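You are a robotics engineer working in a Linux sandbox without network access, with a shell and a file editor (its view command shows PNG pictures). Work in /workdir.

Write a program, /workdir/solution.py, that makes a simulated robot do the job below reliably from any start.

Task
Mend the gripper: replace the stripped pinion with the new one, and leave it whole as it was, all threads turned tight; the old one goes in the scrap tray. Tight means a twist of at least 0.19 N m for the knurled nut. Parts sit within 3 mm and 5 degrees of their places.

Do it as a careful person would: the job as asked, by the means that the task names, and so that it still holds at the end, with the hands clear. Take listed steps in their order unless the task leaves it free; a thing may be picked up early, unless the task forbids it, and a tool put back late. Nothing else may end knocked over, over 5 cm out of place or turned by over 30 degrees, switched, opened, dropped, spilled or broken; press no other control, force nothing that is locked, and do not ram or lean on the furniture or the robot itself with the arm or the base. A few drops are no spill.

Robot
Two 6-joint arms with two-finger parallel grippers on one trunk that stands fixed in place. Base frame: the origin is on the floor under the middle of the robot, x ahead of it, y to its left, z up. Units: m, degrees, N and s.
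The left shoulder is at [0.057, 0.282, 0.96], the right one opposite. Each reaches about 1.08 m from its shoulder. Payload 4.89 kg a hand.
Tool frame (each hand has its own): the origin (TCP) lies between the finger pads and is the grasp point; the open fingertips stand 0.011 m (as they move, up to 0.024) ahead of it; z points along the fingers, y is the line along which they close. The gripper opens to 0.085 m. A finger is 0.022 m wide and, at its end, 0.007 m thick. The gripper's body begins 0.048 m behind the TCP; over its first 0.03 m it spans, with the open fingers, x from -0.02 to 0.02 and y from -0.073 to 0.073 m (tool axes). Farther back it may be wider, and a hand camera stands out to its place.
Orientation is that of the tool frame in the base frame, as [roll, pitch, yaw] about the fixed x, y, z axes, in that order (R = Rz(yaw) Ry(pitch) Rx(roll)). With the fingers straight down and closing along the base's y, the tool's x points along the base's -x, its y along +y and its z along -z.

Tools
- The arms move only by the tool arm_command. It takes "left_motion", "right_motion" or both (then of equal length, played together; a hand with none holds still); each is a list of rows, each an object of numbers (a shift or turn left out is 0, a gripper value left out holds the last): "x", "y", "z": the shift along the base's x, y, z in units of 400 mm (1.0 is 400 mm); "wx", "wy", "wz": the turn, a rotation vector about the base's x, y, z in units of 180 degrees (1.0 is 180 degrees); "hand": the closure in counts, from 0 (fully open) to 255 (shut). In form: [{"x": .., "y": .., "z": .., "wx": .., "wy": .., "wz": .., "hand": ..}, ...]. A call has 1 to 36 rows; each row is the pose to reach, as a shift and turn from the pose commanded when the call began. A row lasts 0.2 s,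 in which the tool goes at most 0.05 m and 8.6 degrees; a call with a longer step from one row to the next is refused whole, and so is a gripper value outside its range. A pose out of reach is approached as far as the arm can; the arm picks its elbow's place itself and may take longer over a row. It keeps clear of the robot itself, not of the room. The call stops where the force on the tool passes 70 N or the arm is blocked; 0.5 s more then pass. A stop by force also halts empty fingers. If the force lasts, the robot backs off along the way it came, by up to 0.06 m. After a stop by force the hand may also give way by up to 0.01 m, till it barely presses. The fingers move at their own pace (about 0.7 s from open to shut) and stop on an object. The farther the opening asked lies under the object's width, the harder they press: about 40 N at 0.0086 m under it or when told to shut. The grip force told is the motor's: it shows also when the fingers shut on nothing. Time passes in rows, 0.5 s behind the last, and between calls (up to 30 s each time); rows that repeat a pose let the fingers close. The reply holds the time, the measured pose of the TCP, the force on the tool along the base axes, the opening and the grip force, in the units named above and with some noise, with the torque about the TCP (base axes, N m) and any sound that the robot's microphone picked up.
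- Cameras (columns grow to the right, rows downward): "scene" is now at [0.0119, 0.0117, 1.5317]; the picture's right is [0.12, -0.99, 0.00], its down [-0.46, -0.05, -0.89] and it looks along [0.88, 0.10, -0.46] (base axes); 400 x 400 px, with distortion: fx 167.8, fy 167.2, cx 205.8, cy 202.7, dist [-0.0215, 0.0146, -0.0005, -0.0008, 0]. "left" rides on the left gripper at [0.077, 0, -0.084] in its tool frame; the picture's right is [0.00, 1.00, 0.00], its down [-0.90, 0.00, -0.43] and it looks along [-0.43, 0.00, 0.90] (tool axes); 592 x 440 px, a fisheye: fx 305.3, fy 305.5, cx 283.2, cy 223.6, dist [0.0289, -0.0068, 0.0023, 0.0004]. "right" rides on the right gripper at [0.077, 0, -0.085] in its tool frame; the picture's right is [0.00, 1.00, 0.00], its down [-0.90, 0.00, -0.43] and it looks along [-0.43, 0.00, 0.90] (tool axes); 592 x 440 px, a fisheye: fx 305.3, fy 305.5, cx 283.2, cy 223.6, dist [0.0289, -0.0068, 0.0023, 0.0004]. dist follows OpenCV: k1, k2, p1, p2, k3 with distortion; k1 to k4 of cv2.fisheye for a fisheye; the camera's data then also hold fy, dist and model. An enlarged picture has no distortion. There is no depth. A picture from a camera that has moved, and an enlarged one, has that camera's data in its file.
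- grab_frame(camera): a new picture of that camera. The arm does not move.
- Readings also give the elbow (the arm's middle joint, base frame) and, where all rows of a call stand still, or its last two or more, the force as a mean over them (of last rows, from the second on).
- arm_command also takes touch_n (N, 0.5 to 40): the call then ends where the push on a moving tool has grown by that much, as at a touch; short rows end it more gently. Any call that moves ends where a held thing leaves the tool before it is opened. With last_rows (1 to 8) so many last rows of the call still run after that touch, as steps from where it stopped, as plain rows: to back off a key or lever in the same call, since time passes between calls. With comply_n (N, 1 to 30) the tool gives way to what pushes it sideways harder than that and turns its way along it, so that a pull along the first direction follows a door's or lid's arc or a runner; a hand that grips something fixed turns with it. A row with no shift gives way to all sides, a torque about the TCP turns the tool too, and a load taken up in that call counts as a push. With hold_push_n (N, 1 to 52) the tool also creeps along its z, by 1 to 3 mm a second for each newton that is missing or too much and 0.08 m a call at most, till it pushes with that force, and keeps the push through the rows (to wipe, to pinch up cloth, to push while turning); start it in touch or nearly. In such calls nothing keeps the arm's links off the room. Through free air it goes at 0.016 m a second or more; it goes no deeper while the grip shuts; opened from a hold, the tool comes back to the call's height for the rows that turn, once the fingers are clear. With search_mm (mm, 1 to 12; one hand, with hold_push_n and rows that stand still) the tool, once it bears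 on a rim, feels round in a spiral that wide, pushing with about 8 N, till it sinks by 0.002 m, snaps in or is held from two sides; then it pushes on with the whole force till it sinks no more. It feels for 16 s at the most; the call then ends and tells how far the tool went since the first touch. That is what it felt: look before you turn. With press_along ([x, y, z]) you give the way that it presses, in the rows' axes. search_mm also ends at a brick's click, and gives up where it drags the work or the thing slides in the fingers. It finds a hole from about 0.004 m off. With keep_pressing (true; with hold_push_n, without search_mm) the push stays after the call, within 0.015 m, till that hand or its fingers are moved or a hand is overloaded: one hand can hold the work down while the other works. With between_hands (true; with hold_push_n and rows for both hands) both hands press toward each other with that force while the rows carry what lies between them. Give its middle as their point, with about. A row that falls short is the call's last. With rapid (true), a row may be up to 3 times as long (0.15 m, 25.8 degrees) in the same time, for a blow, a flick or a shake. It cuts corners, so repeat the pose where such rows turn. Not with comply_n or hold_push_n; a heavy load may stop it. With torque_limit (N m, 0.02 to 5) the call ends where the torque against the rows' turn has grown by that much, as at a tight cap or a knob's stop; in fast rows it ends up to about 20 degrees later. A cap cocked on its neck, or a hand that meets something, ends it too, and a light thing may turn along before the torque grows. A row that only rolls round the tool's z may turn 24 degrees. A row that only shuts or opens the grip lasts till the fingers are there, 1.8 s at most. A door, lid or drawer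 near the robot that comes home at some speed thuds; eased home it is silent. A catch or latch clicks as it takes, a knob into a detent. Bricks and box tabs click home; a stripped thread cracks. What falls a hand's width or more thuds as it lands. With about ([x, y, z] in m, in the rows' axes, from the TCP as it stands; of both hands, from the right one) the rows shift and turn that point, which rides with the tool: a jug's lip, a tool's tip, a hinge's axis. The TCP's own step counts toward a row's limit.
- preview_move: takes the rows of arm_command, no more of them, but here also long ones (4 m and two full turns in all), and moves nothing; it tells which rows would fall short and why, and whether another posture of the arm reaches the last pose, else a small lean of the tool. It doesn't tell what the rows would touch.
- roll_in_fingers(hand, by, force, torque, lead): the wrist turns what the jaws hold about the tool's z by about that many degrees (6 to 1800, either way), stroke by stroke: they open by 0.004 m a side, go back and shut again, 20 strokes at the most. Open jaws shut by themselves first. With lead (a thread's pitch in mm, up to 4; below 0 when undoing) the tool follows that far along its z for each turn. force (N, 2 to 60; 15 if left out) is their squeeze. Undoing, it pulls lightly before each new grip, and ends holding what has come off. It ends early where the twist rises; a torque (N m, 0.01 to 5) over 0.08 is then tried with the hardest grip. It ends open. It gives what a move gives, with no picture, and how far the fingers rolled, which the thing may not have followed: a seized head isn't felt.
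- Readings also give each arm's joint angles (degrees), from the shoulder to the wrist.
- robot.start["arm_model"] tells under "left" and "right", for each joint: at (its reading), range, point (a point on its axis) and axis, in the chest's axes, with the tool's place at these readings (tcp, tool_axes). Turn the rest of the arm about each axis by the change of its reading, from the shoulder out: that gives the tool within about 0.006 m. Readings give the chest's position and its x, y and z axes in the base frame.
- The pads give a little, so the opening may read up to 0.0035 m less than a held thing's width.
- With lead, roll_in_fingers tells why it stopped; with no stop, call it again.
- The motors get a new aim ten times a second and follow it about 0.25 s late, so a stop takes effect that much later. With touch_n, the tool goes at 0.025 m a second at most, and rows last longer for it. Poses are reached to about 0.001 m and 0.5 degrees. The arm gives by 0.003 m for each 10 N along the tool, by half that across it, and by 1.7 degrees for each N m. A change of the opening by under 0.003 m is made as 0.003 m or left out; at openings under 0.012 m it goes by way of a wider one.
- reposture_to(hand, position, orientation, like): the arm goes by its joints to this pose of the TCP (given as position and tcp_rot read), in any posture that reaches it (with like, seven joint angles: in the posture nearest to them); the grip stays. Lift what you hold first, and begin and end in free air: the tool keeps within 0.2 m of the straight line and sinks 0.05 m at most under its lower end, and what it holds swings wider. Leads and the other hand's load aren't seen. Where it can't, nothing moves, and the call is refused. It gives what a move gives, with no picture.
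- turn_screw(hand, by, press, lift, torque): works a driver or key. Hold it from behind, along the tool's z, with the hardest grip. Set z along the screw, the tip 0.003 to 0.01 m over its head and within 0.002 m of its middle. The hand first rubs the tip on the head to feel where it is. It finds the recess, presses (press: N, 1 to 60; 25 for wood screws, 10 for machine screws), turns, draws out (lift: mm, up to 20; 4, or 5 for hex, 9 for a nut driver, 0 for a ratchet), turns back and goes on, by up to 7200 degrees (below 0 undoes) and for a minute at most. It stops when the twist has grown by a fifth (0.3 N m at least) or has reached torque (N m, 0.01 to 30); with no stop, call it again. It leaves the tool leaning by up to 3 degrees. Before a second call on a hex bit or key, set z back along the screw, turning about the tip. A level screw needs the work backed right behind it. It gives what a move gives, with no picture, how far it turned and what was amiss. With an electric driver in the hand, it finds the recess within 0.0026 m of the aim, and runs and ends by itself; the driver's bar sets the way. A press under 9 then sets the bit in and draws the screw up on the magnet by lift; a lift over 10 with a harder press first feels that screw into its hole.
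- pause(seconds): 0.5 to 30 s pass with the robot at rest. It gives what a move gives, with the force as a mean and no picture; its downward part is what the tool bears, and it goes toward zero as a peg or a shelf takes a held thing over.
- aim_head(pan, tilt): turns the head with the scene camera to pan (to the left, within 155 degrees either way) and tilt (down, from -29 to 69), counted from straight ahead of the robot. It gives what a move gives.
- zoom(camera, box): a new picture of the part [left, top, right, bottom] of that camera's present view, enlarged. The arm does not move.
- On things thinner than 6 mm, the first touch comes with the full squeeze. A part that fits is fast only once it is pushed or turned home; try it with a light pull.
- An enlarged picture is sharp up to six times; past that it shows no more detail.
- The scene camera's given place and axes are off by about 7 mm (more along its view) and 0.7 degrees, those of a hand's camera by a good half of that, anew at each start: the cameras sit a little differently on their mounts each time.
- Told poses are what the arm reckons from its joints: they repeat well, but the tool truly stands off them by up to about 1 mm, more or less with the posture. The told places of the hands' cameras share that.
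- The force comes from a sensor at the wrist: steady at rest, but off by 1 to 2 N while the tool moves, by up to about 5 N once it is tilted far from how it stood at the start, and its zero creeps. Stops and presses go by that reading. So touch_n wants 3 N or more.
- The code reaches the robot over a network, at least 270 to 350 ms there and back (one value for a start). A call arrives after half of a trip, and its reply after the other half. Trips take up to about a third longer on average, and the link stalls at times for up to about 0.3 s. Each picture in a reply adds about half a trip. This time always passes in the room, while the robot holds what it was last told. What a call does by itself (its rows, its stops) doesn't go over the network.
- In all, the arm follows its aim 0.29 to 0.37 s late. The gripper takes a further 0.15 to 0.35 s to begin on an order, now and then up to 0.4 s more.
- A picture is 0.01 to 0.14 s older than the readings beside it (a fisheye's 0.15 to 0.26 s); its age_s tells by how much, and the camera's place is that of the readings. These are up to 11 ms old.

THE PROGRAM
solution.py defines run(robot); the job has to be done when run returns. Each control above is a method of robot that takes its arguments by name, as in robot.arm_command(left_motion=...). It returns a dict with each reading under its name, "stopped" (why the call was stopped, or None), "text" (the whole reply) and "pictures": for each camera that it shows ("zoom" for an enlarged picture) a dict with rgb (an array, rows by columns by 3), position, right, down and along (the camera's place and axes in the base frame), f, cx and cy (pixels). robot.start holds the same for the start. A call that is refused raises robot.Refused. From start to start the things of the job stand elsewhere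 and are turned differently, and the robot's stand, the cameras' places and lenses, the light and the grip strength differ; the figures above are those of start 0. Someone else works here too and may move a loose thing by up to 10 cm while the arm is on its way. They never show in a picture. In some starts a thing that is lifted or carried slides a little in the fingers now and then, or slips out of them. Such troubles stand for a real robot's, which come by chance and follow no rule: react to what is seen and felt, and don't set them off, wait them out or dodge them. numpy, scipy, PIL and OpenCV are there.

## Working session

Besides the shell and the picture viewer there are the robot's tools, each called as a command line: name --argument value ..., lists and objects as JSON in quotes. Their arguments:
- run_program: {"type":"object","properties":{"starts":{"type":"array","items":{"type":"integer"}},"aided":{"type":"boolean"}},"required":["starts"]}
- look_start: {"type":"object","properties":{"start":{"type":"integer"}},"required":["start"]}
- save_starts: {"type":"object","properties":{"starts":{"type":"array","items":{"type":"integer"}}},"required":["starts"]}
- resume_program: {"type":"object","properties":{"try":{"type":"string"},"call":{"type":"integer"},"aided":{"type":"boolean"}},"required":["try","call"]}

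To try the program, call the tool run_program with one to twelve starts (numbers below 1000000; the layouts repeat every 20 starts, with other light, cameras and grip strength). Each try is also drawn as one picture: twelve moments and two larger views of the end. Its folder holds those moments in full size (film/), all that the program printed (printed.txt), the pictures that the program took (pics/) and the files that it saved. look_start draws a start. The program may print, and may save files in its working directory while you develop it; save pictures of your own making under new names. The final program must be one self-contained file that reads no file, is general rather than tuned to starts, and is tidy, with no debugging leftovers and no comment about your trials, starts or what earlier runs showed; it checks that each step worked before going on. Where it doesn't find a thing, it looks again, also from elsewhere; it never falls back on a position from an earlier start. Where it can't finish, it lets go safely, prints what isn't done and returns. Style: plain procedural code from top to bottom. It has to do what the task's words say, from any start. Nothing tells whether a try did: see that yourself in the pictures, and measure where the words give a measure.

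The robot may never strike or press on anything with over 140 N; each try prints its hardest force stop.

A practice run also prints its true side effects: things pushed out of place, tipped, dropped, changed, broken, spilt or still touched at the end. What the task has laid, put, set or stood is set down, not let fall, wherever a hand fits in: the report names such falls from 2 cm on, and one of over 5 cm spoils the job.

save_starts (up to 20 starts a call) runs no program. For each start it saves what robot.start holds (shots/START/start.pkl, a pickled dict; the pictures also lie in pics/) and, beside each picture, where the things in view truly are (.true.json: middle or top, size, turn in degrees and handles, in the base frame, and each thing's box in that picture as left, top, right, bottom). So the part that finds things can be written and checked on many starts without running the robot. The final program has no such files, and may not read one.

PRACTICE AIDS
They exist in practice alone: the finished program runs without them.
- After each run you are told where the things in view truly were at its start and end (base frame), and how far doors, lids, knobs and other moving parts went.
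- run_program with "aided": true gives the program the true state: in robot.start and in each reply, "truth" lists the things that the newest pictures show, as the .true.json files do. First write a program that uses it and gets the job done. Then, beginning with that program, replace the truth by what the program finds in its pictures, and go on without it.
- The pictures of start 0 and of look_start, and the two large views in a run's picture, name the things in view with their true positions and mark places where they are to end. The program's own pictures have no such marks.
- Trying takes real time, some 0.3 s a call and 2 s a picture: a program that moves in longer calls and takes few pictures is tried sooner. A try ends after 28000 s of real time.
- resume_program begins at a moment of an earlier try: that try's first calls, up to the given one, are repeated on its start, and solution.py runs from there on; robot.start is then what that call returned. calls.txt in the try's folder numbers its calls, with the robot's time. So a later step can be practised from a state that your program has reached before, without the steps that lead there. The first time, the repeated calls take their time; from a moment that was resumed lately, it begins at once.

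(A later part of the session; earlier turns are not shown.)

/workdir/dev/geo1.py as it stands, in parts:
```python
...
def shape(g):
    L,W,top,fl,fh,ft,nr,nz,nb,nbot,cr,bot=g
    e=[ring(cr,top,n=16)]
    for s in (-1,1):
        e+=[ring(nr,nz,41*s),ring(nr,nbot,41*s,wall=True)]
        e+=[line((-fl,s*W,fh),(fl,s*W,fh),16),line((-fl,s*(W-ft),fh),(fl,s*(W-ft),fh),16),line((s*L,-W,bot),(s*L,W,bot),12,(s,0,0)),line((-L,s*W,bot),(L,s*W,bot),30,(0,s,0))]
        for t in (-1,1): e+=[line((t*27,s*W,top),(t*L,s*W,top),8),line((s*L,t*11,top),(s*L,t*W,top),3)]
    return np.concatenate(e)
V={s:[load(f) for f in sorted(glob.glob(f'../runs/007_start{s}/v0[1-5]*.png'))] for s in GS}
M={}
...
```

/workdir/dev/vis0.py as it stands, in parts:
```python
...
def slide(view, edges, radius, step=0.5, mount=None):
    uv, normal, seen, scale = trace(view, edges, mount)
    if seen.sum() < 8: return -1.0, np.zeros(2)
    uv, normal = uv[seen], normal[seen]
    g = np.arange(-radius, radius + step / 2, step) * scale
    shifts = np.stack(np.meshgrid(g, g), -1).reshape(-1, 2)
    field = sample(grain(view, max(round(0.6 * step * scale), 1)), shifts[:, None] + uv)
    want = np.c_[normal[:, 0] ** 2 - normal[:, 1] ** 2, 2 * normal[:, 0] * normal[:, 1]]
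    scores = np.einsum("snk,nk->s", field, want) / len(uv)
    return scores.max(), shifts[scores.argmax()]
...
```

View /tmp/m1.png

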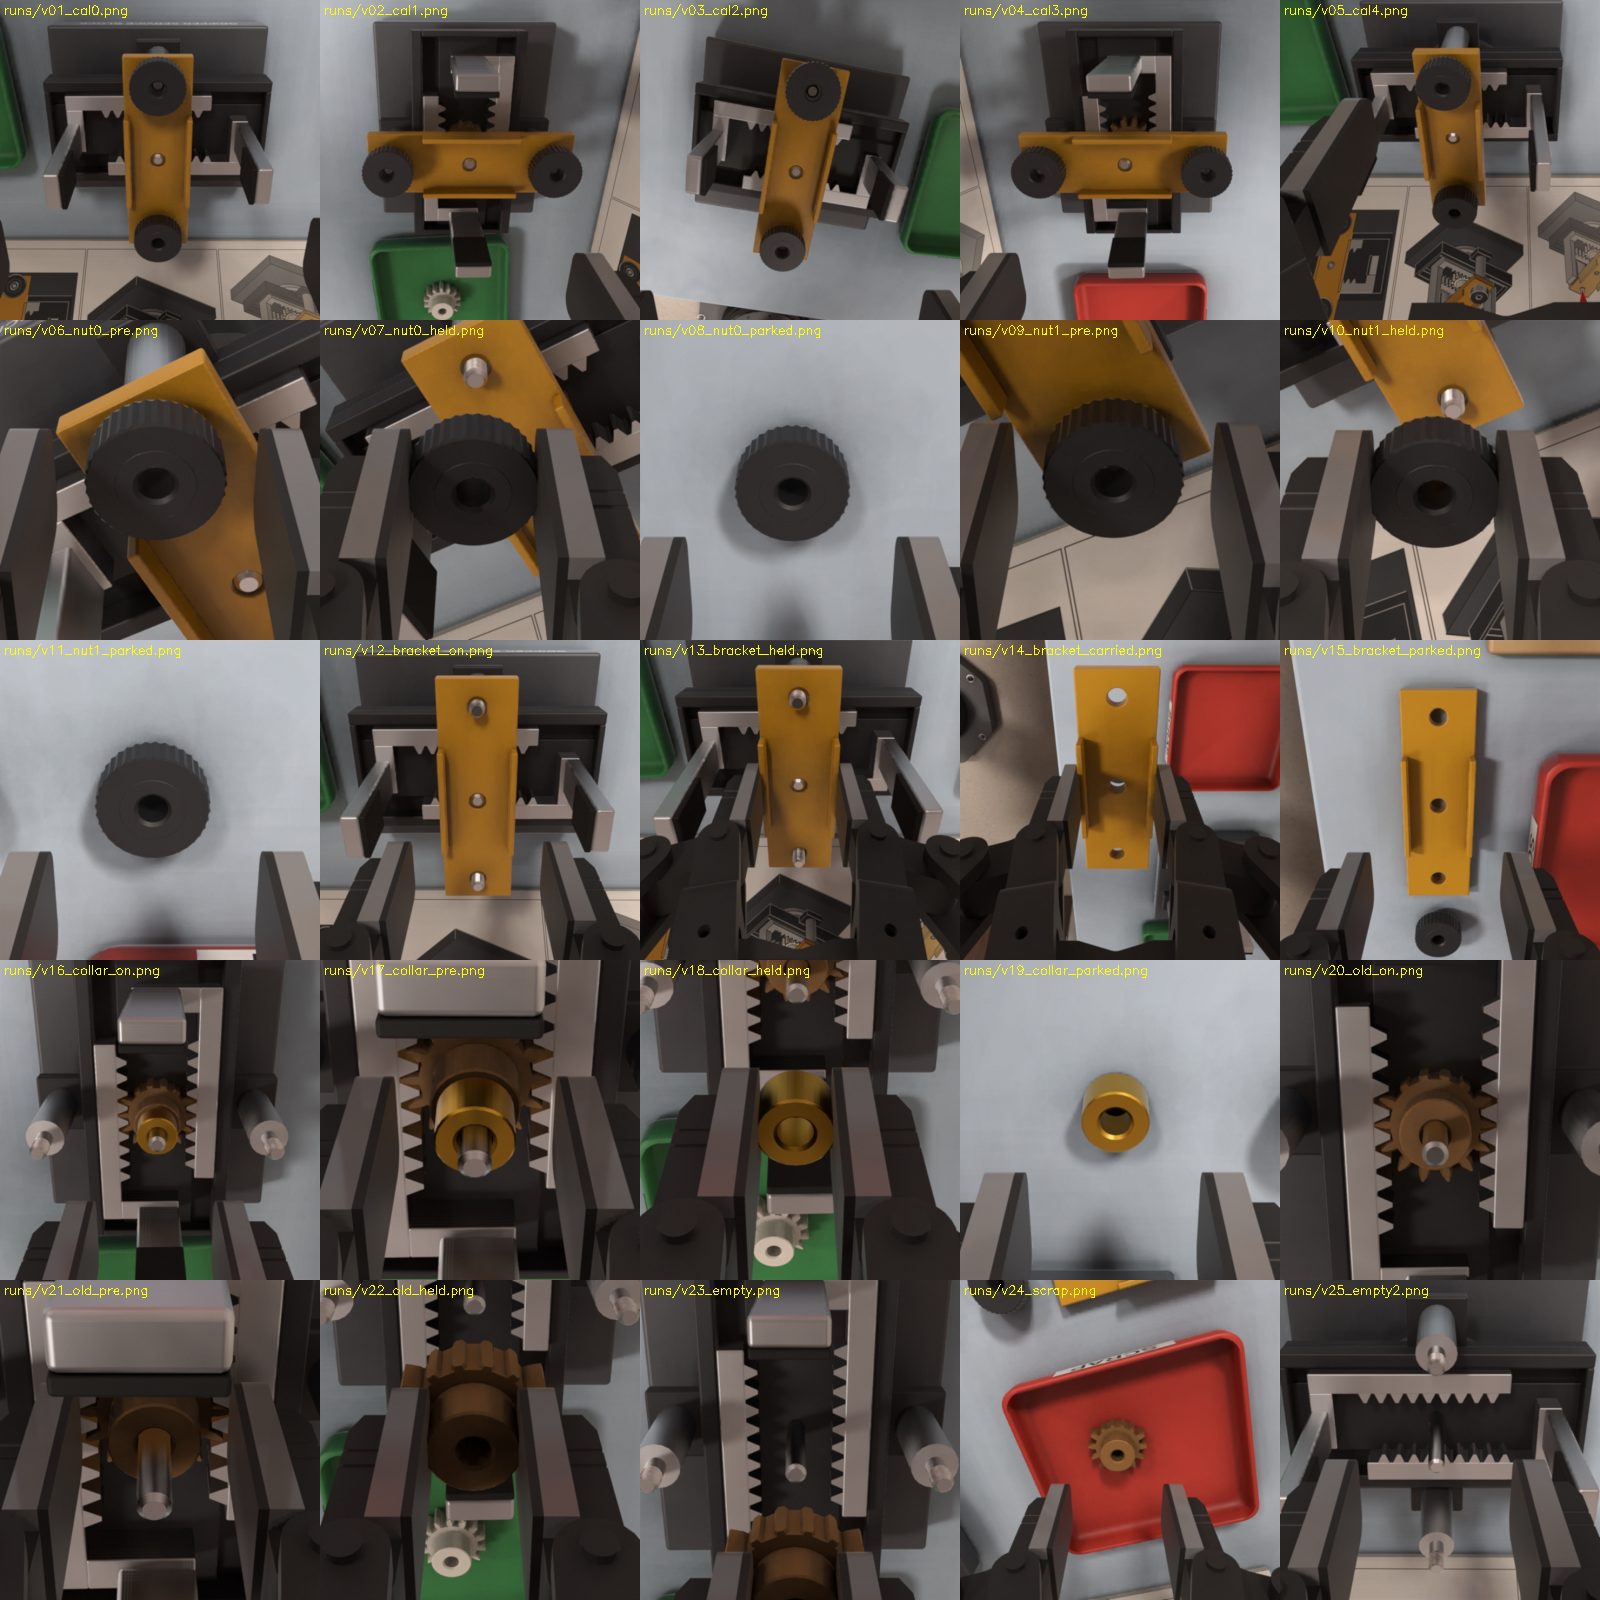

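```bash
mkdir -p /workdir/dev/src && cd /workdir/dev/src && cat > 1_head.py <<'EOF'
"""Mend the model gripper: take it apart, swap the stripped pinion for the spare and build it up again.

Lengths are in mm and angles in degrees. A pose is a place and a matrix whose columns are its axes.
The hand's pose is that of the point between its fingertips, with z pointing back along the fingers.
A part's pose is that of the middle of its underside.
"""
import cv2
import numpy as np
from scipy.spatial.transform import Rotation

UP = np.array([0.0, 0.0, 1.0])
LEVEL = np.eye(3)
FLIP = np.diag([-1.0, 1.0, -1.0])
FINGERTIP = 23.6
CAMERA_PLACE = np.array([-77.0, 0.0, 108.1])
CAMERA_AXES = np.array([[0.0, 1.0, 0.0], [0.9026, 0.0, 0.4305], [0.4305, 0.0, -0.9026]])

job = {}


class Mishap(Exception):
    """A step went wrong in a way that another attempt may put right."""


# ---------------------------------------------------------------- geometry

def turn(vector):
    return Rotation.from_rotvec(vector, degrees=True).as_matrix()


def rz(angle):
    return turn([0, 0, angle])


def ry(angle):
    return turn([0, angle, 0])


def yaw_of(axes):
    return np.degrees(np.arctan2(axes[1, 0] - axes[0, 1], axes[0, 0] + axes[1, 1]))


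def wrap(angle, period=360):
    return (angle + period / 2) % period - period / 2


def grid(xs, ys, z=0.0):
    x, y = np.meshgrid(xs, ys, indexing="ij")
    return np.stack([x, y, np.full(x.shape, float(z))], axis=-1)


def ring(radius, z, x=0.0, wall=False, count=40):
    """Edge samples of a level circle. A sample is a point, the edge's direction and the way it faces."""
    angles = np.linspace(0, 2 * np.pi, count, endpoint=False)
    out = np.c_[np.cos(angles), np.sin(angles), 0 * angles]
    return np.stack([radius * out + [x, 0, z], np.cross(UP, out), out if wall else 0 * out + UP], axis=1)


def line(start, end, count, facing=UP):
    way = np.subtract(end, start)
    share = (np.arange(count)[:, None] + 0.5) / count
    return np.stack([start + share * way, 0 * share + way / np.linalg.norm(way), 0 * share + facing], axis=1)


def put(edges, place, axes=LEVEL):
    moved = edges @ axes.T
    moved[:, 0] += place
    return moved


def around(pieces, times):
    return np.concatenate([put(piece, 0, rz(360 * k / times)) for k in range(times) for piece in pieces])

EOF
cat > 3_vision.py <<'EOF'

# ---------------------------------------------------------------- pictures

def mounted(view, mount):
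    """The view as seen by a hand camera that is shifted, turned and scaled by mount from its drawing."""
    return dict(view, eye=view["tip"] + view["hand"] @ (CAMERA_PLACE + mount[:3]),
                axes=turn(mount[3:6]) @ CAMERA_AXES @ view["hand"].T, f=view["told f"] * (1 + mount[6] / 100))


def pixels(view, points):
    local = (points - view["eye"]) @ view["axes"].T
    return local[..., :2] / np.maximum(local[..., 2:], 1) * view["f"] + view["centre"]


def on_plane(view, pixel, point, normal=UP):
    way = np.append((pixel - view["centre"]) / view["f"], 1) @ view["axes"]
    return view["eye"] + way * ((point - view["eye"]) @ normal) / (way @ normal)


def sample(image, spots):
    return cv2.remap(image, spots.astype(np.float32), None, cv2.INTER_LINEAR)


def blurred(view):
    if "blurred" not in view["cache"]:
        view["cache"]["blurred"] = cv2.GaussianBlur(view["rgb"].astype(np.float32), (0, 0), 1.4)
    return view["cache"]["blurred"]


def grain(view, sigma):
    """Directions of the picture's edges as doubled-angle vectors, of length near 1 on any clear edge."""
    if sigma not in view["cache"]:
        image = blurred(view)
        gx, gy = cv2.Sobel(image, -1, 1, 0, scale=0.125), cv2.Sobel(image, -1, 0, 1, scale=0.125)
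        field = np.dstack([(gx * gx - gy * gy).sum(2), 2 * (gx * gy).sum(2)])
        power = (gx * gx + gy * gy).sum(2)
        noise = 4 * np.median(power) + 0.5 + image.mean(2) / 30
        field /= (np.sqrt(power * cv2.dilate(power, np.ones((5, 5)))) + noise)[..., None]
        view["cache"][sigma] = cv2.GaussianBlur(field, (0, 0), sigma)
    return view["cache"][sigma]


def behind_hand(view, points):
    """Which points the fingers, or the part that they hold, hide from the hand's camera."""
    x, y, z = ((points - view["tip"]) @ view["hand"]).T
    shrink = CAMERA_PLACE[2] / (CAMERA_PLACE[2] - np.minimum(z, 0))
    x, y = CAMERA_PLACE[0] + (x - CAMERA_PLACE[0]) * shrink, np.abs(y) * shrink
    fingers = (z < 0) & (x > -12) & (y > view["width"] / 2 - 0.5) & (y < view["width"] / 2 + 14 + np.clip(x, 0, 30))
    return fingers | (z < -20) & (x > -view["load"][0]) & (y < view["load"][1])


def trace(view, edges):
    """Where edge samples fall in a picture: pixels, normals, which of them can be seen, and pixels per mm."""
    spots, ahead = pixels(view, np.array([edges[:, 0], edges[:, 0] + 0.1 * edges[:, 1]]))
    normals = (ahead - spots) @ [[0, 1], [-1, 0]]
    normals /= np.linalg.norm(normals, axis=1, keepdims=True) + 1e-9
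    sight = view["eye"] - edges[:, 0]
    distance = np.linalg.norm(sight, axis=1)
    inside = ((spots > 4) & (spots < np.array(view["rgb"].shape[1::-1]) - 5)).all(1)
    seen = inside & ((edges[:, 2] * sight).sum(1) > 0.15 * distance) & ~behind_hand(view, edges[:, 0])
    return spots, normals, seen, view["f"] / np.median(distance)


def slide(view, edges, radius):
    """Slide a shape's outline over the picture; returns the best score and the shift in pixels."""
    spots, normals, seen, scale = trace(view, edges)
    if seen.sum() < 8:
        return -1.0, np.zeros(2)
    step = np.clip(radius / 16, 0.3, 1.2)
    steps = np.arange(-radius, radius + step / 2, step) * scale
    shifts = grid(steps, steps)[..., :2].reshape(-1, 2)
    field = sample(grain(view, max(round(0.6 * step * scale), 1)), shifts[:, None] + spots[seen])
    x, y = normals[seen].T
    scores = np.einsum("snk,nk->s", field, np.c_[x * x - y * y, 2 * x * y]) / seen.sum()
    return scores.max(), shifts[scores.argmax()]


def match(view, edges, reach):
    """The picture's edge across each sample: its pixel, the normal in mm per pixel, a weight, and the share that agree."""
    spots, normals, seen, scale = trace(view, edges)
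    span = max(int(reach * scale), 3)
    steps = np.arange(-span - 2, span + 3)
    colours = sample(blurred(view), spots[:, None] + steps[:, None] * normals[:, None])
    before, after = colours[:, :-2], colours[:, 2:]
    strength = np.linalg.norm(after - before, axis=2) / np.sqrt((after + before).mean(2) / 50 + 0.4)
    a, b, c = strength[:, :-2], strength[:, 1:-1], strength[:, 2:]
    merit = ((b >= a) & (b >= c)) * np.minimum(b, 8) * (1 - 0.7 * np.abs(steps[2:-2]) / span)
    best = np.arange(len(spots)), merit.argmax(1)
    offsets = (steps[2:-2] + np.clip(0.5 * (a - c) / np.minimum(a - 2 * b + c, -1e-6), -1, 1))[best]
    weights = seen * (merit[best] > 0) * np.clip((b[best] - 0.7) / 2, 0, 1)
    agree = ((weights > 0.2) & (np.abs(offsets) < max(0.25 * scale, 1.2))).sum() / max(seen.sum(), 20)
    return spots + offsets[:, None] * normals, normals / scale, weights, agree


def misses(pairs, found):
    return np.concatenate([((pixels(view, edges[:, 0]) - spots) * normals).sum(1)
                           for (view, edges), (spots, normals, _, _) in zip(pairs, found)])


def fit(scene, start, spread):
    """Robustly fit the unknowns of scene(unknowns) -> [(view, edges)]; returns them and the share of edges that agree."""
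    unknowns, spread = np.array(start, float), np.array(spread, float)
    for reach in (1.2, 0.8, 0.5, 0.5):
        found = [match(view, edges, reach) for view, edges in scene(unknowns)]
        weights = np.concatenate([entry[2] for entry in found]) ** 2
        errors = misses(scene(unknowns), found)
        slopes = np.array([misses(scene(unknowns + 0.01 * nudge), found) - errors for nudge in np.diag(spread)]) * 100
        step = np.zeros(len(spread))
        for _ in range(8):
            weighted = slopes * weights / ((reach / 4) ** 2 + (errors + step @ slopes) ** 2)
            step = -np.linalg.solve(weighted @ slopes.T + np.eye(len(spread)), weighted @ errors + (unknowns - start) / spread)
        unknowns = unknowns + step * spread
    return unknowns, np.mean([match(view, edges, 0.5)[3] for view, edges in scene(unknowns)])


def spot(view, shape, poses, radius):
    """The best of several guessed poses, each slid in its own level by up to radius; returns score, place and axes."""
    results = []
    for place, axes in poses:
        edges = put(shape, place, axes)
        score, shift = slide(view, edges, radius)
        middle = edges[:, 0].mean(0)
        results.append((score, place + on_plane(view, pixels(view, middle) + shift, middle, axes[:, 2]) - middle, axes))
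    return max(results, key=lambda result: result[0])


def locate(view, shape, poses, radius, tilt=0.01):
    """Spot a shape and fit its pose, with about tilt degrees of freedom round its y; returns place, axes and quality."""
    _, place, axes = spot(view, shape, poses, radius)

    def pose(x):
        return place + axes @ [x[0], x[1], 0], axes @ ry(x[2]) @ rz(x[3])

    unknowns, quality = fit(lambda x: [(view, put(shape, *pose(x)))], np.zeros(4), [1, 1, tilt, 1])
    return (*pose(unknowns), quality)

EOF
cat > ../off.py <<'EOF'
import glob, pickle, sys, os
D=os.path.dirname(os.path.abspath(__file__))
for _f in sorted(glob.glob(D+'/src/[1-9]*.py')): exec(compile(open(_f).read(),_f,'exec'))
GS={0:(877,50),1:(777,50),7:(827,-50),13:(877,-100)}
def old(f):
    p=pickle.load(open(f[:-4]+'.pkl','rb')); rgb=cv2.imread(f[:-4]+'.png')[:,:,::-1].copy()
    t,R=p['tool']; s=int(f.split('start')[1].split('/')[0])
    v={'rgb':rgb,'told f':p['f'],'centre':np.array([p['cx'],p['cy']]),'tip':t*1000+23.6*R[:,2],'hand':R@FLIP,'width':p['width']*1000,'load':(0,0),'cache':{},'truth':p['truth'],'name':f.split('runs/')[1][:-4],'G':np.array([*GS[s],740.]),'s':s}
    return mounted(v,np.zeros(7))
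def load(f):
    v=pickle.load(open(f[:-4]+'.pkl','rb')); v['rgb']=cv2.imread(f[:-4]+'.png')[:,:,::-1].copy(); v['cache']={}; v['name']=f.split('runs/')[1][:-4]; return v
def draw(view, edges, up=1):
    im=cv2.resize(view['rgb'][:,:,::-1],None,fx=up,fy=up,interpolation=cv2.INTER_CUBIC).copy()
    uv,n,seen,scale=trace(view,edges); f=match(view,edges,0.5); o=((f[0]-uv)*n).sum(1)
    for p,w,d in zip(uv[seen],f[2][seen],o[seen]):
        good=w>0.2 and abs(d)<max(0.25*scale,1.2)
        cv2.circle(im,tuple(np.round(((p+0.5)*up-0.5)*16).astype(int)),20,(0,255,0) if good else (0,0,255),-1,cv2.LINE_AA,4)
    return im
def sheet(ims,cols,w,out='/tmp/m1.png'):
    ims=[cv2.resize(i,(w,int(w*i.shape[0]/i.shape[1])),interpolation=cv2.INTER_AREA) for i in ims]
    while len(ims)%cols: ims.append(np.zeros_like(ims[0]))
    cv2.imwrite(out,np.vstack([np.hstack(ims[i:i+cols]) for i in range(0,len(ims),cols)]))
EOF
cat > 2_shapes.py <<'EOF'

# ---------------------------------------------------------------- the model gripper's parts

NUT = np.concatenate([ring(12.25, 14), ring(12.16, 5.75, wall=True), ring(3.3, 13.8, count=16)])
COLLAR = np.concatenate([ring(7.47, 9.85), ring(7.47, 0, wall=True), ring(4.0, 10.2, count=20)])
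TEETH = around([line((12.2, s * 1.75, 9.8), (15.2, s * 1.2, 9.2), 3, (0.9, 0, 0.45)) for s in (-1, 1)]
               + [line((13, s * 1.72, 0.6), (15.4, s * 0.7, 0.6), 2, (1, 0, -0.2)) for s in (-1, 1)], 14)
PINION = np.concatenate([ring(8.95, 20.85), ring(4.0, 21, count=20), ring(9, 10, wall=True), TEETH])
PLATE = around([ring(3.8, 6, count=7), line((-24.5, 16, 13.1), (24.5, 16, 13.1), 16),
                line((-24.5, 13.55, 13.1), (24.5, 13.55, 13.1), 16), line((27, 16, 6), (52, 16, 6), 8),
                line((27, -16, 6), (52, -16, 6), 8), line((51.9, -16, 0.7), (51.9, 16, 0.7), 12, (1, 0, 0)),
                line((-52, 16, 0.7), (52, 16, 0.7), 30, (0, 1, 0))], 2)
BRACKET = np.concatenate([PLATE, around([ring(3.8, 6, 41, count=16), line((51.9, -16, 6), (51.9, 16, 6), 12)], 2)])
WHOLE = np.concatenate([put(PLATE, 77 * UP), around([put(NUT, (41, 0, 83))], 2)])
EOF
cd .. && cat > g4.py <<'EOF'
from off import *
M={}
for s in GS:
    V=[old(f) for f in sorted(glob.glob(f'../runs/007_start{s}/v0[1-5]*.png'))]; C=V[0]['G']
    import time; t=time.time()
    P=[]
    for v in V:
        sc,p,A=spot(v,WHOLE,[(on_plane(v,pixels(v,C+85*UP),C+(85+dz)*UP)-85*UP,rz(y)) for dz in np.arange(-12,13,2) for y in (-1,0,1)],9)
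        P.append(p)
    x=np.linalg.lstsq(np.vstack([np.c_[-v['hand'],LEVEL[:,:2]] for v in V]),np.concatenate([p-C for p in P]),rcond=None)[0]
    V.append(old(glob.glob(f'../runs/007_start{s}/v06*.png')[0]))
    x,q=fit(lambda x:[(mounted(v,x[:7]),put(WHOLE,C+[x[7],x[8],0],rz(x[9]))) for v in V[:5]],np.r_[x[:3],0,0,0,0,x[3:],0],[4,4,4,.5,.5,.5,.7,2,2,1])
    print(s,np.round(x,2).tolist(),round(q,2),round(time.time()-t,1))
    x,q=fit(lambda y:[(mounted(v,y[:7]),put(WHOLE,C+[y[7],y[8],0],rz(y[9]))) for v in V],x,[4,4,4,.5,.5,.5,.7,2,2,1])
    print(s,np.round(x,2).tolist(),round(q,2)); M[s]=x
pickle.dump(M,open('mounts2.pkl','wb'))
def box(a,b,z,n,wall=False): return around([line((a,-b,z),(a,b,z),n,(1,0,0) if wall else UP),line((-a,b,z),(a,b,z),n,(0,1,0) if wall else UP)],2)
ims=[]
for s,k in ((1,1),(1,2),(7,12),(13,16)):
    v=mounted(old(glob.glob(f'../runs/007_start{s}/v{k:02d}*.png')[0]),M[s][:7])
    ims.append(draw(v,put(np.concatenate([box(55,65,13,30),box(30,60,55,30)]),v['G']+[*M[s][7:9],0],rz(M[s][9])),1.35))
sheet(ims,2,800)
EOF
python3 g4.py
```

```text
0 [5.61, 3.35, -8.13, -0.48, 0.22, -0.28, -1.68, -0.35, -0.15, -0.05] 0.82 1.6
0 [5.1, 3.02, -7.2, -0.46, 0.12, -0.27, -1.14, -0.33, -0.14, -0.01] 0.84
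1 [2.59, 1.21, 0.47, -0.27, -0.2, 0.04, -0.24, 0.16, 0.07, -0.03] 0.84 1.6
1 [3.01, 0.79, 0.55, -0.39, -0.32, 0.03, -0.35, 0.16, 0.08, -0.01] 0.84
7 [-1.05, 1.24, 4.05, -0.09, -0.28, -0.3, -0.96, 0.1, 0.14, -0.12] 0.83 1.6
7 [-0.6, 1.44, 4.44, -0.25, -0.23, -0.27, -0.98, 0.11, 0.15, -0.11] 0.82
13 [3.45, -0.88, -8.55, -0.09, 0.23, -0.19, -0.59, -0.21, 0.13, -0.13] 0.83 1.6
13 [3.37, -0.26, -8.57, -0.07, 0.42, -0.2, -0.55, -0.19, 0.12, -0.19] 0.83
```

View /tmp/m1.png

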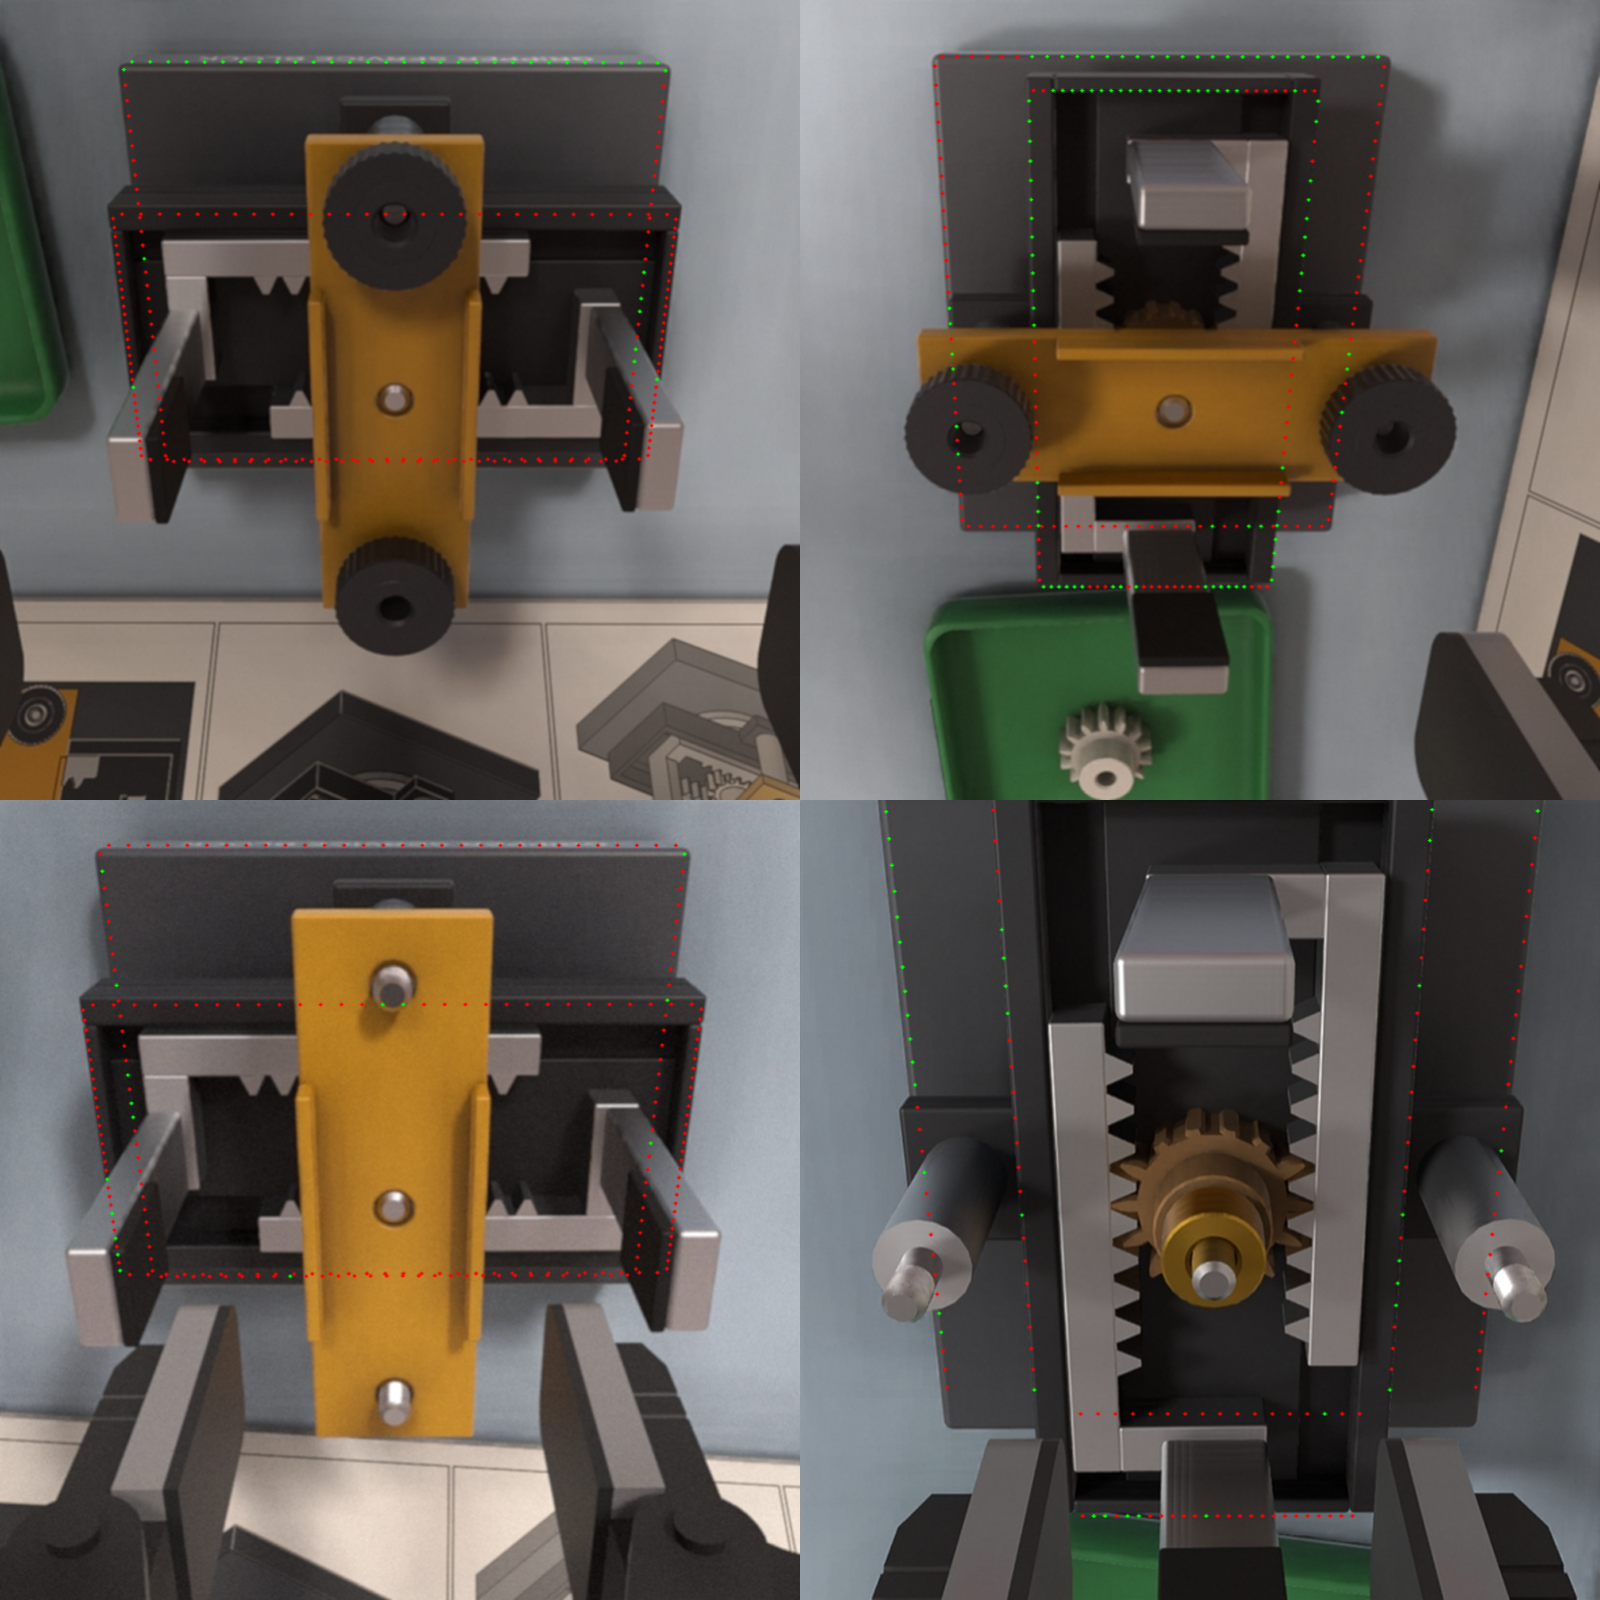

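```bash
cd /workdir/dev && cat > g5.py <<'EOF'
from off import *
M=pickle.load(open('mounts2.pkl','rb'))
def both(lo,hi): return [(lo,hi),((-hi[0],-hi[1],lo[2]),(-lo[0],-lo[1],hi[2]))]
SOL=[((-55,-65,0),(55,65,14)),((-30,-60,42),(30,60,55))]+both((34,-7,0),(48,7,77))+both((38,-3,77),(44,3,91))+both((-7,39,55),(7,50,112))+both((30,-12,0),(52,12,20))
ON=[((-52,-16,77),(52,16,88))]; NUTS=both((29,-12,83),(53,12,97))
def hidden(eye,pts,sol):
    sol=np.array(sol,float)
    t=(sol[:,:,None]-pts)/(eye-pts+1e-9)
    enter,leave=t.min(1).max(2),t.max(1).min(2)
    return ((enter<leave)&(enter>0.01)).any(0)
names='a b z A B Z ai bi rx rz ry0 jx jy0 jy1 jz post postz sh shz stud studz'.split()
g0=np.array([55,65,14,30,60,55,25.5,56,24.3,54.9,28,7,43,50,112,7.04,77,3.05,82,3,90.5])
def shape(g):
    a,b,z,A,B,Z,ai,bi,rx,rz_,ry0,jx,jy0,jy1,jz,post,postz,sh,shz,stud,studz=g
    e=[line((a,-62,z),(a,62,z),24),line((-52,b,z),(52,b,z),20),line((A,-58,Z),(A,58,Z),24),line((-28,B,Z),(28,B,Z),10),line((rx,-26,rz_),(rx,38,rz_),20),
       line((-6,jy0,jz),(6,jy0,jz),5),line((-6,jy1,jz),(6,jy1,jz),5),line((jx,44,jz),(jx,49,jz),3),line((-jx,44,jz),(-jx,49,jz),3),ring(post,postz,41),ring(sh,shz,count=8),ring(stud,studz,41,count=12)]
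    return around(e,2)
V=[];K=[];P=[]
for s in GS:
    for k in (1,2,3,4,5,12,16,20,23,25):
        v=mounted(old(glob.glob(f'../runs/007_start{s}/v{k:02d}*.png')[0]),M[s][:7]); C=v['G']+[*M[s][7:9],0]; A=rz(M[s][9])
        V.append(v); P.append((C,A)); K.append(~hidden((v['eye']-C)@A,shape(g0)[:,0],SOL+(ON if k<=12 else [])+(NUTS if k<=5 else [])))
g=g0
for it in range(3):
    sc=lambda g:(lambda e:[(v,put(e[k],*p)) for v,k,p in zip(V,K,P)])(shape(g))
    g,q=fit(sc,g,[1]*len(g0)); print(dict(zip(names,np.round(g,2).tolist())),round(q,2))
S=sc(g)
sheet([draw(*S[i],1.35) for i in (10,11,25,36,8,39)],3,600)
EOF
python3 g5.py
```

```text
{'a': 54.99, 'b': 65.24, 'z': 16.89, 'A': 30.31, 'B': 61.66, 'Z': 51.65, 'ai': 25.5, 'bi': 56.0, 'rx': 24.26, 'rz': 55.32, 'ry0': 28.0, 'jx': 7.59, 'jy0': 42.96, 'jy1': 49.74, 'jz': 111.71, 'post': 7.07, 'postz': 77.66, 'sh': 2.74, 'shz': 82.29, 'stud': 2.65, 'studz': 89.6} 0.59
{'a': 54.99, 'b': 65.24, 'z': 16.9, 'A': 30.27, 'B': 61.67, 'Z': 51.62, 'ai': 25.5, 'bi': 56.0, 'rx': 24.26, 'rz': 55.32, 'ry0': 28.0, 'jx': 7.64, 'jy0': 42.96, 'jy1': 49.74, 'jz': 111.72, 'post': 7.07, 'postz': 77.67, 'sh': 2.74, 'shz': 82.29, 'stud': 2.3, 'studz': 89.83} 0.6
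{'a': 54.99, 'b': 65.24, 'z': 16.9, 'A': 30.26, 'B': 61.67, 'Z': 51.62, 'ai': 25.5, 'bi': 56.0, 'rx': 24.26, 'rz': 55.32, 'ry0': 28.0, 'jx': 7.64, 'jy0': 42.96, 'jy1': 49.74, 'jz': 111.72, 'post': 7.07, 'postz': 77.66, 'sh': 2.74, 'shz': 82.29, 'stud': 2.0, 'studz': 90.68} 0.61
```

View /tmp/m1.png

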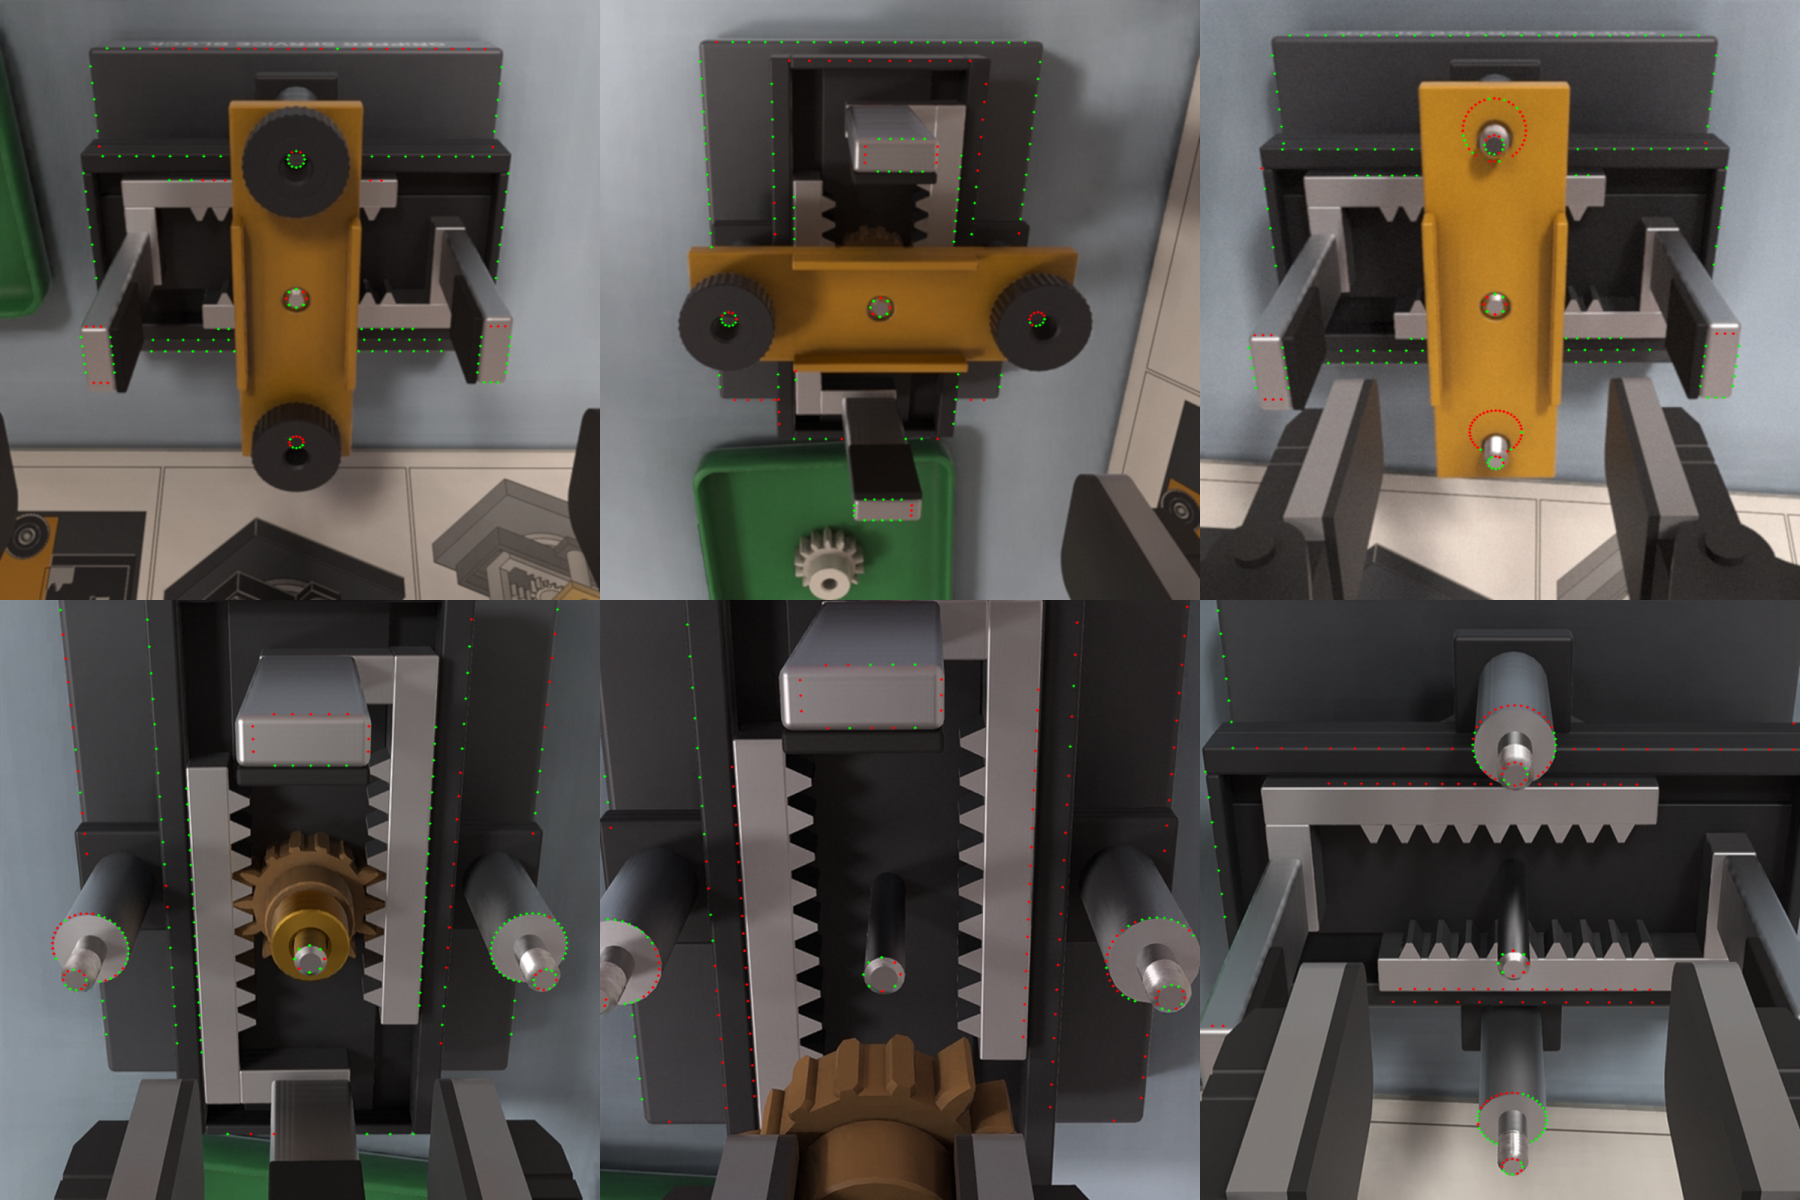

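```bash
cd /workdir/dev && python3 - <<'EOF'
s=open('g5.py').read()
a=s.index("names=");
s=s[:a]+'''names='a b z A B Z jx0 rx rz jx jy0 jy1 jz post postz sh shz tz tx tw tw2'.split()
g0=np.array([55,65,16,30.3,61.5,52,10,24.3,54.9,8,43,50,112,7.04,77,3.0,82,54.9,11.8,2.45,0.93])
def shape(g):
    a,b,z,A,B,Z,jx0,rx,rz_,jx,jy0,jy1,jz,post,postz,sh,shz,tz,tx,tw,tw2=g
    e=[line((a,-62,z),(a,62,z),24),line((-52,b,z),(52,b,z),20),line((A,-58,Z),(A,58,Z),16),line((-28,B,Z),(28,B,Z),10),line((rx,-26,rz_),(rx,38,rz_),20),
       line((-6,jy0,jz),(6,jy0,jz),5),line((-6,jy1,jz),(6,jy1,jz),5),line((jx0,44,jz),(jx0,49,jz),3),line((-jx,44,jz),(-jx,49,jz),3),ring(post,postz,41),ring(sh,shz,count=8)]
    return around(e,2)
V=[];K=[];P=[]
for s in GS:
    for k in (1,2,3,4,5,12,16,20,23,25):
        v=mounted(old(glob.glob(f'../runs/007_start{s}/v{k:02d}*.png')[0]),M[s][:7]); C=v['G']+[*M[s][7:9],0]; A=rz(M[s][9])
        if k==23: v['load']=(20,17)
        e=shape(g0); keep=~hidden((v['eye']-C)@A,e[:,0],SOL+(ON if k<=12 else [])+(NUTS if k<=5 else []))
        if k<=12: keep&=np.abs(e[:,0,2]-77)>1
        V.append(v); P.append((C,A)); K.append(keep); v['k']=k
g=g0
for it in range(4):
    for i,v in enumerate(V):
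        if v['k']>=12:
            C,A,q=locate(v,np.concatenate([shape(g)[K[i]]]+([put(BRACKET,77*UP)] if v['k']==12 and 0 else [])),[P[i]],3); P[i]=(C,A)
            if it==3: print(v['name'],np.round(C-v['G'],2),round(yaw_of(A),2),round(q,2),[t['centre'] for t in v['truth'] if 'body' in t['name'] or 'block' in t['name']])
    sc=lambda g:(lambda e:[(v,put(e[k],*p)) for v,k,p in zip(V,K,P)])(shape(g))
    g,q=fit(sc,g,[1]*len(g0)); print(dict(zip(names,np.round(g,2).tolist())),round(q,2))
S=sc(g)
sheet([draw(*S[i],1.35) for i in (10,11,25,36,8,39)],3,600)
'''
open('g5.py','w').write(s)
EOF
python3 g5.py
```

```text
{'a': 55.06, 'b': 65.33, 'z': 16.56, 'A': 30.29, 'B': 61.75, 'Z': 51.4, 'jx0': 10.09, 'rx': 24.37, 'rz': 54.84, 'jx': 9.26, 'jy0': 43.0, 'jy1': 49.77, 'jz': 111.74, 'post': 7.04, 'postz': 77.09, 'sh': 2.97, 'shz': 81.95, 'tz': 54.9, 'tx': 11.8, 'tw': 2.45, 'tw2': 0.93} 0.78
{'a': 55.07, 'b': 65.34, 'z': 16.54, 'A': 30.28, 'B': 61.76, 'Z': 51.35, 'jx0': 10.19, 'rx': 24.38, 'rz': 54.84, 'jx': 9.23, 'jy0': 43.0, 'jy1': 49.75, 'jz': 111.75, 'post': 7.03, 'postz': 77.14, 'sh': 2.96, 'shz': 81.98, 'tz': 54.9, 'tx': 11.8, 'tw': 2.45, 'tw2': 0.93} 0.79
{'a': 55.08, 'b': 65.35, 'z': 16.52, 'A': 30.27, 'B': 61.77, 'Z': 51.33, 'jx0': 10.19, 'rx': 24.38, 'rz': 54.85, 'jx': 9.22, 'jy0': 42.99, 'jy1': 49.75, 'jz': 111.75, 'post': 7.03, 'postz': 77.17, 'sh': 2.95, 'shz': 81.99, 'tz': 54.9, 'tx': 11.8, 'tw': 2.45, 'tw2': 0.93} 0.79
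007_start0/v12_bracket_on [-0.    0.57  0.  ] 0.08 0.71 [[0.877, 0.05, 0.785]]
007_start0/v16_collar_on [-0.34 -0.41 -0.  ] 0.02 0.94 [[0.877, 0.05, 0.785]]
007_start0/v20_old_on [-0.41 -0.12 -0.  ] 0.22 0.99 [[0.877, 0.05, 0.785]]
007_start0/v23_empty [ 0.08 -0.39 -0.  ] 0.03 0.89 [[0.877, 0.05, 0.785]]
007_start0/v25_empty2 [ 0.05  0.14 -0.  ] 0.07 0.9 [[0.877, 0.05, 0.785]]
007_start1/v12_bracket_on [-0.05  0.27 -0.  ] 0.11 0.84 [[0.777, 0.05, 0.785]]
007_start1/v16_collar_on [-0.2   0.29  0.  ] -0.01 0.84 [[0.777, 0.05, 0.785]]
007_start1/v20_old_on [-0.28 -0.41 -0.  ] 0.08 0.91 [[0.777, 0.05, 0.785]]
007_start1/v23_empty [-0.14 -0.01  0.  ] -0.02 0.87 [[0.777, 0.05, 0.785]]
007_start1/v25_empty2 [0.24 0.15 0.  ] -0.03 0.9 [[0.777, 0.05, 0.785]]
007_start7/v12_bracket_on [0.36 0.21 0.  ] -0.09 0.85 [[0.827, -0.05, 0.785]]
007_start7/v16_collar_on [ 0.39 -0.17  0.  ] -0.07 0.87 [[0.827, -0.05, 0.785]]
007_start7/v20_old_on [ 0.37 -0.16 -0.  ] -0.08 0.99 [[0.827, -0.05, 0.785]]
007_start7/v23_empty [0.25 0.1  0.  ] -0.04 0.87 [[0.827, -0.05, 0.785]]
007_start7/v25_empty2 [0.65 0.14 0.  ] -0.03 0.89 [[0.827, -0.05, 0.785]]
007_start13/v12_bracket_on [ 0.11 -0.11  0.  ] -0.06 0.8 [[0.877, -0.1, 0.785]]
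007_start13/v16_collar_on [-0.21 -0.34  0.  ] -0.11 0.83 [[0.877, -0.1, 0.785]]
007_start13/v20_old_on [ 0.04 -0.29 -0.  ] -0.14 1.0 [[0.877, -0.1, 0.785]]
007_start13/v23_empty [-0.21 -0.08  0.  ] -0.22 0.78 [[0.877, -0.1, 0.785]]
007_start13/v25_empty2 [ 0.55  0.19 -0.  ] -0.18 0.92 [[0.877, -0.1, 0.785]]
{'a': 55.09, 'b': 65.35, 'z': 16.5, 'A': 30.27, 'B': 61.77, 'Z': 51.33, 'jx0': 10.19, 'rx': 24.38, 'rz': 54.87, 'jx': 9.22, 'jy0': 42.99, 'jy1': 49.75, 'jz': 111.75, 'post': 7.03, 'postz': 77.2, 'sh': 2.95, 'shz': 82.0, 'tz': 54.9, 'tx': 11.8, 'tw': 2.45, 'tw2': 0.93} 0.79
```

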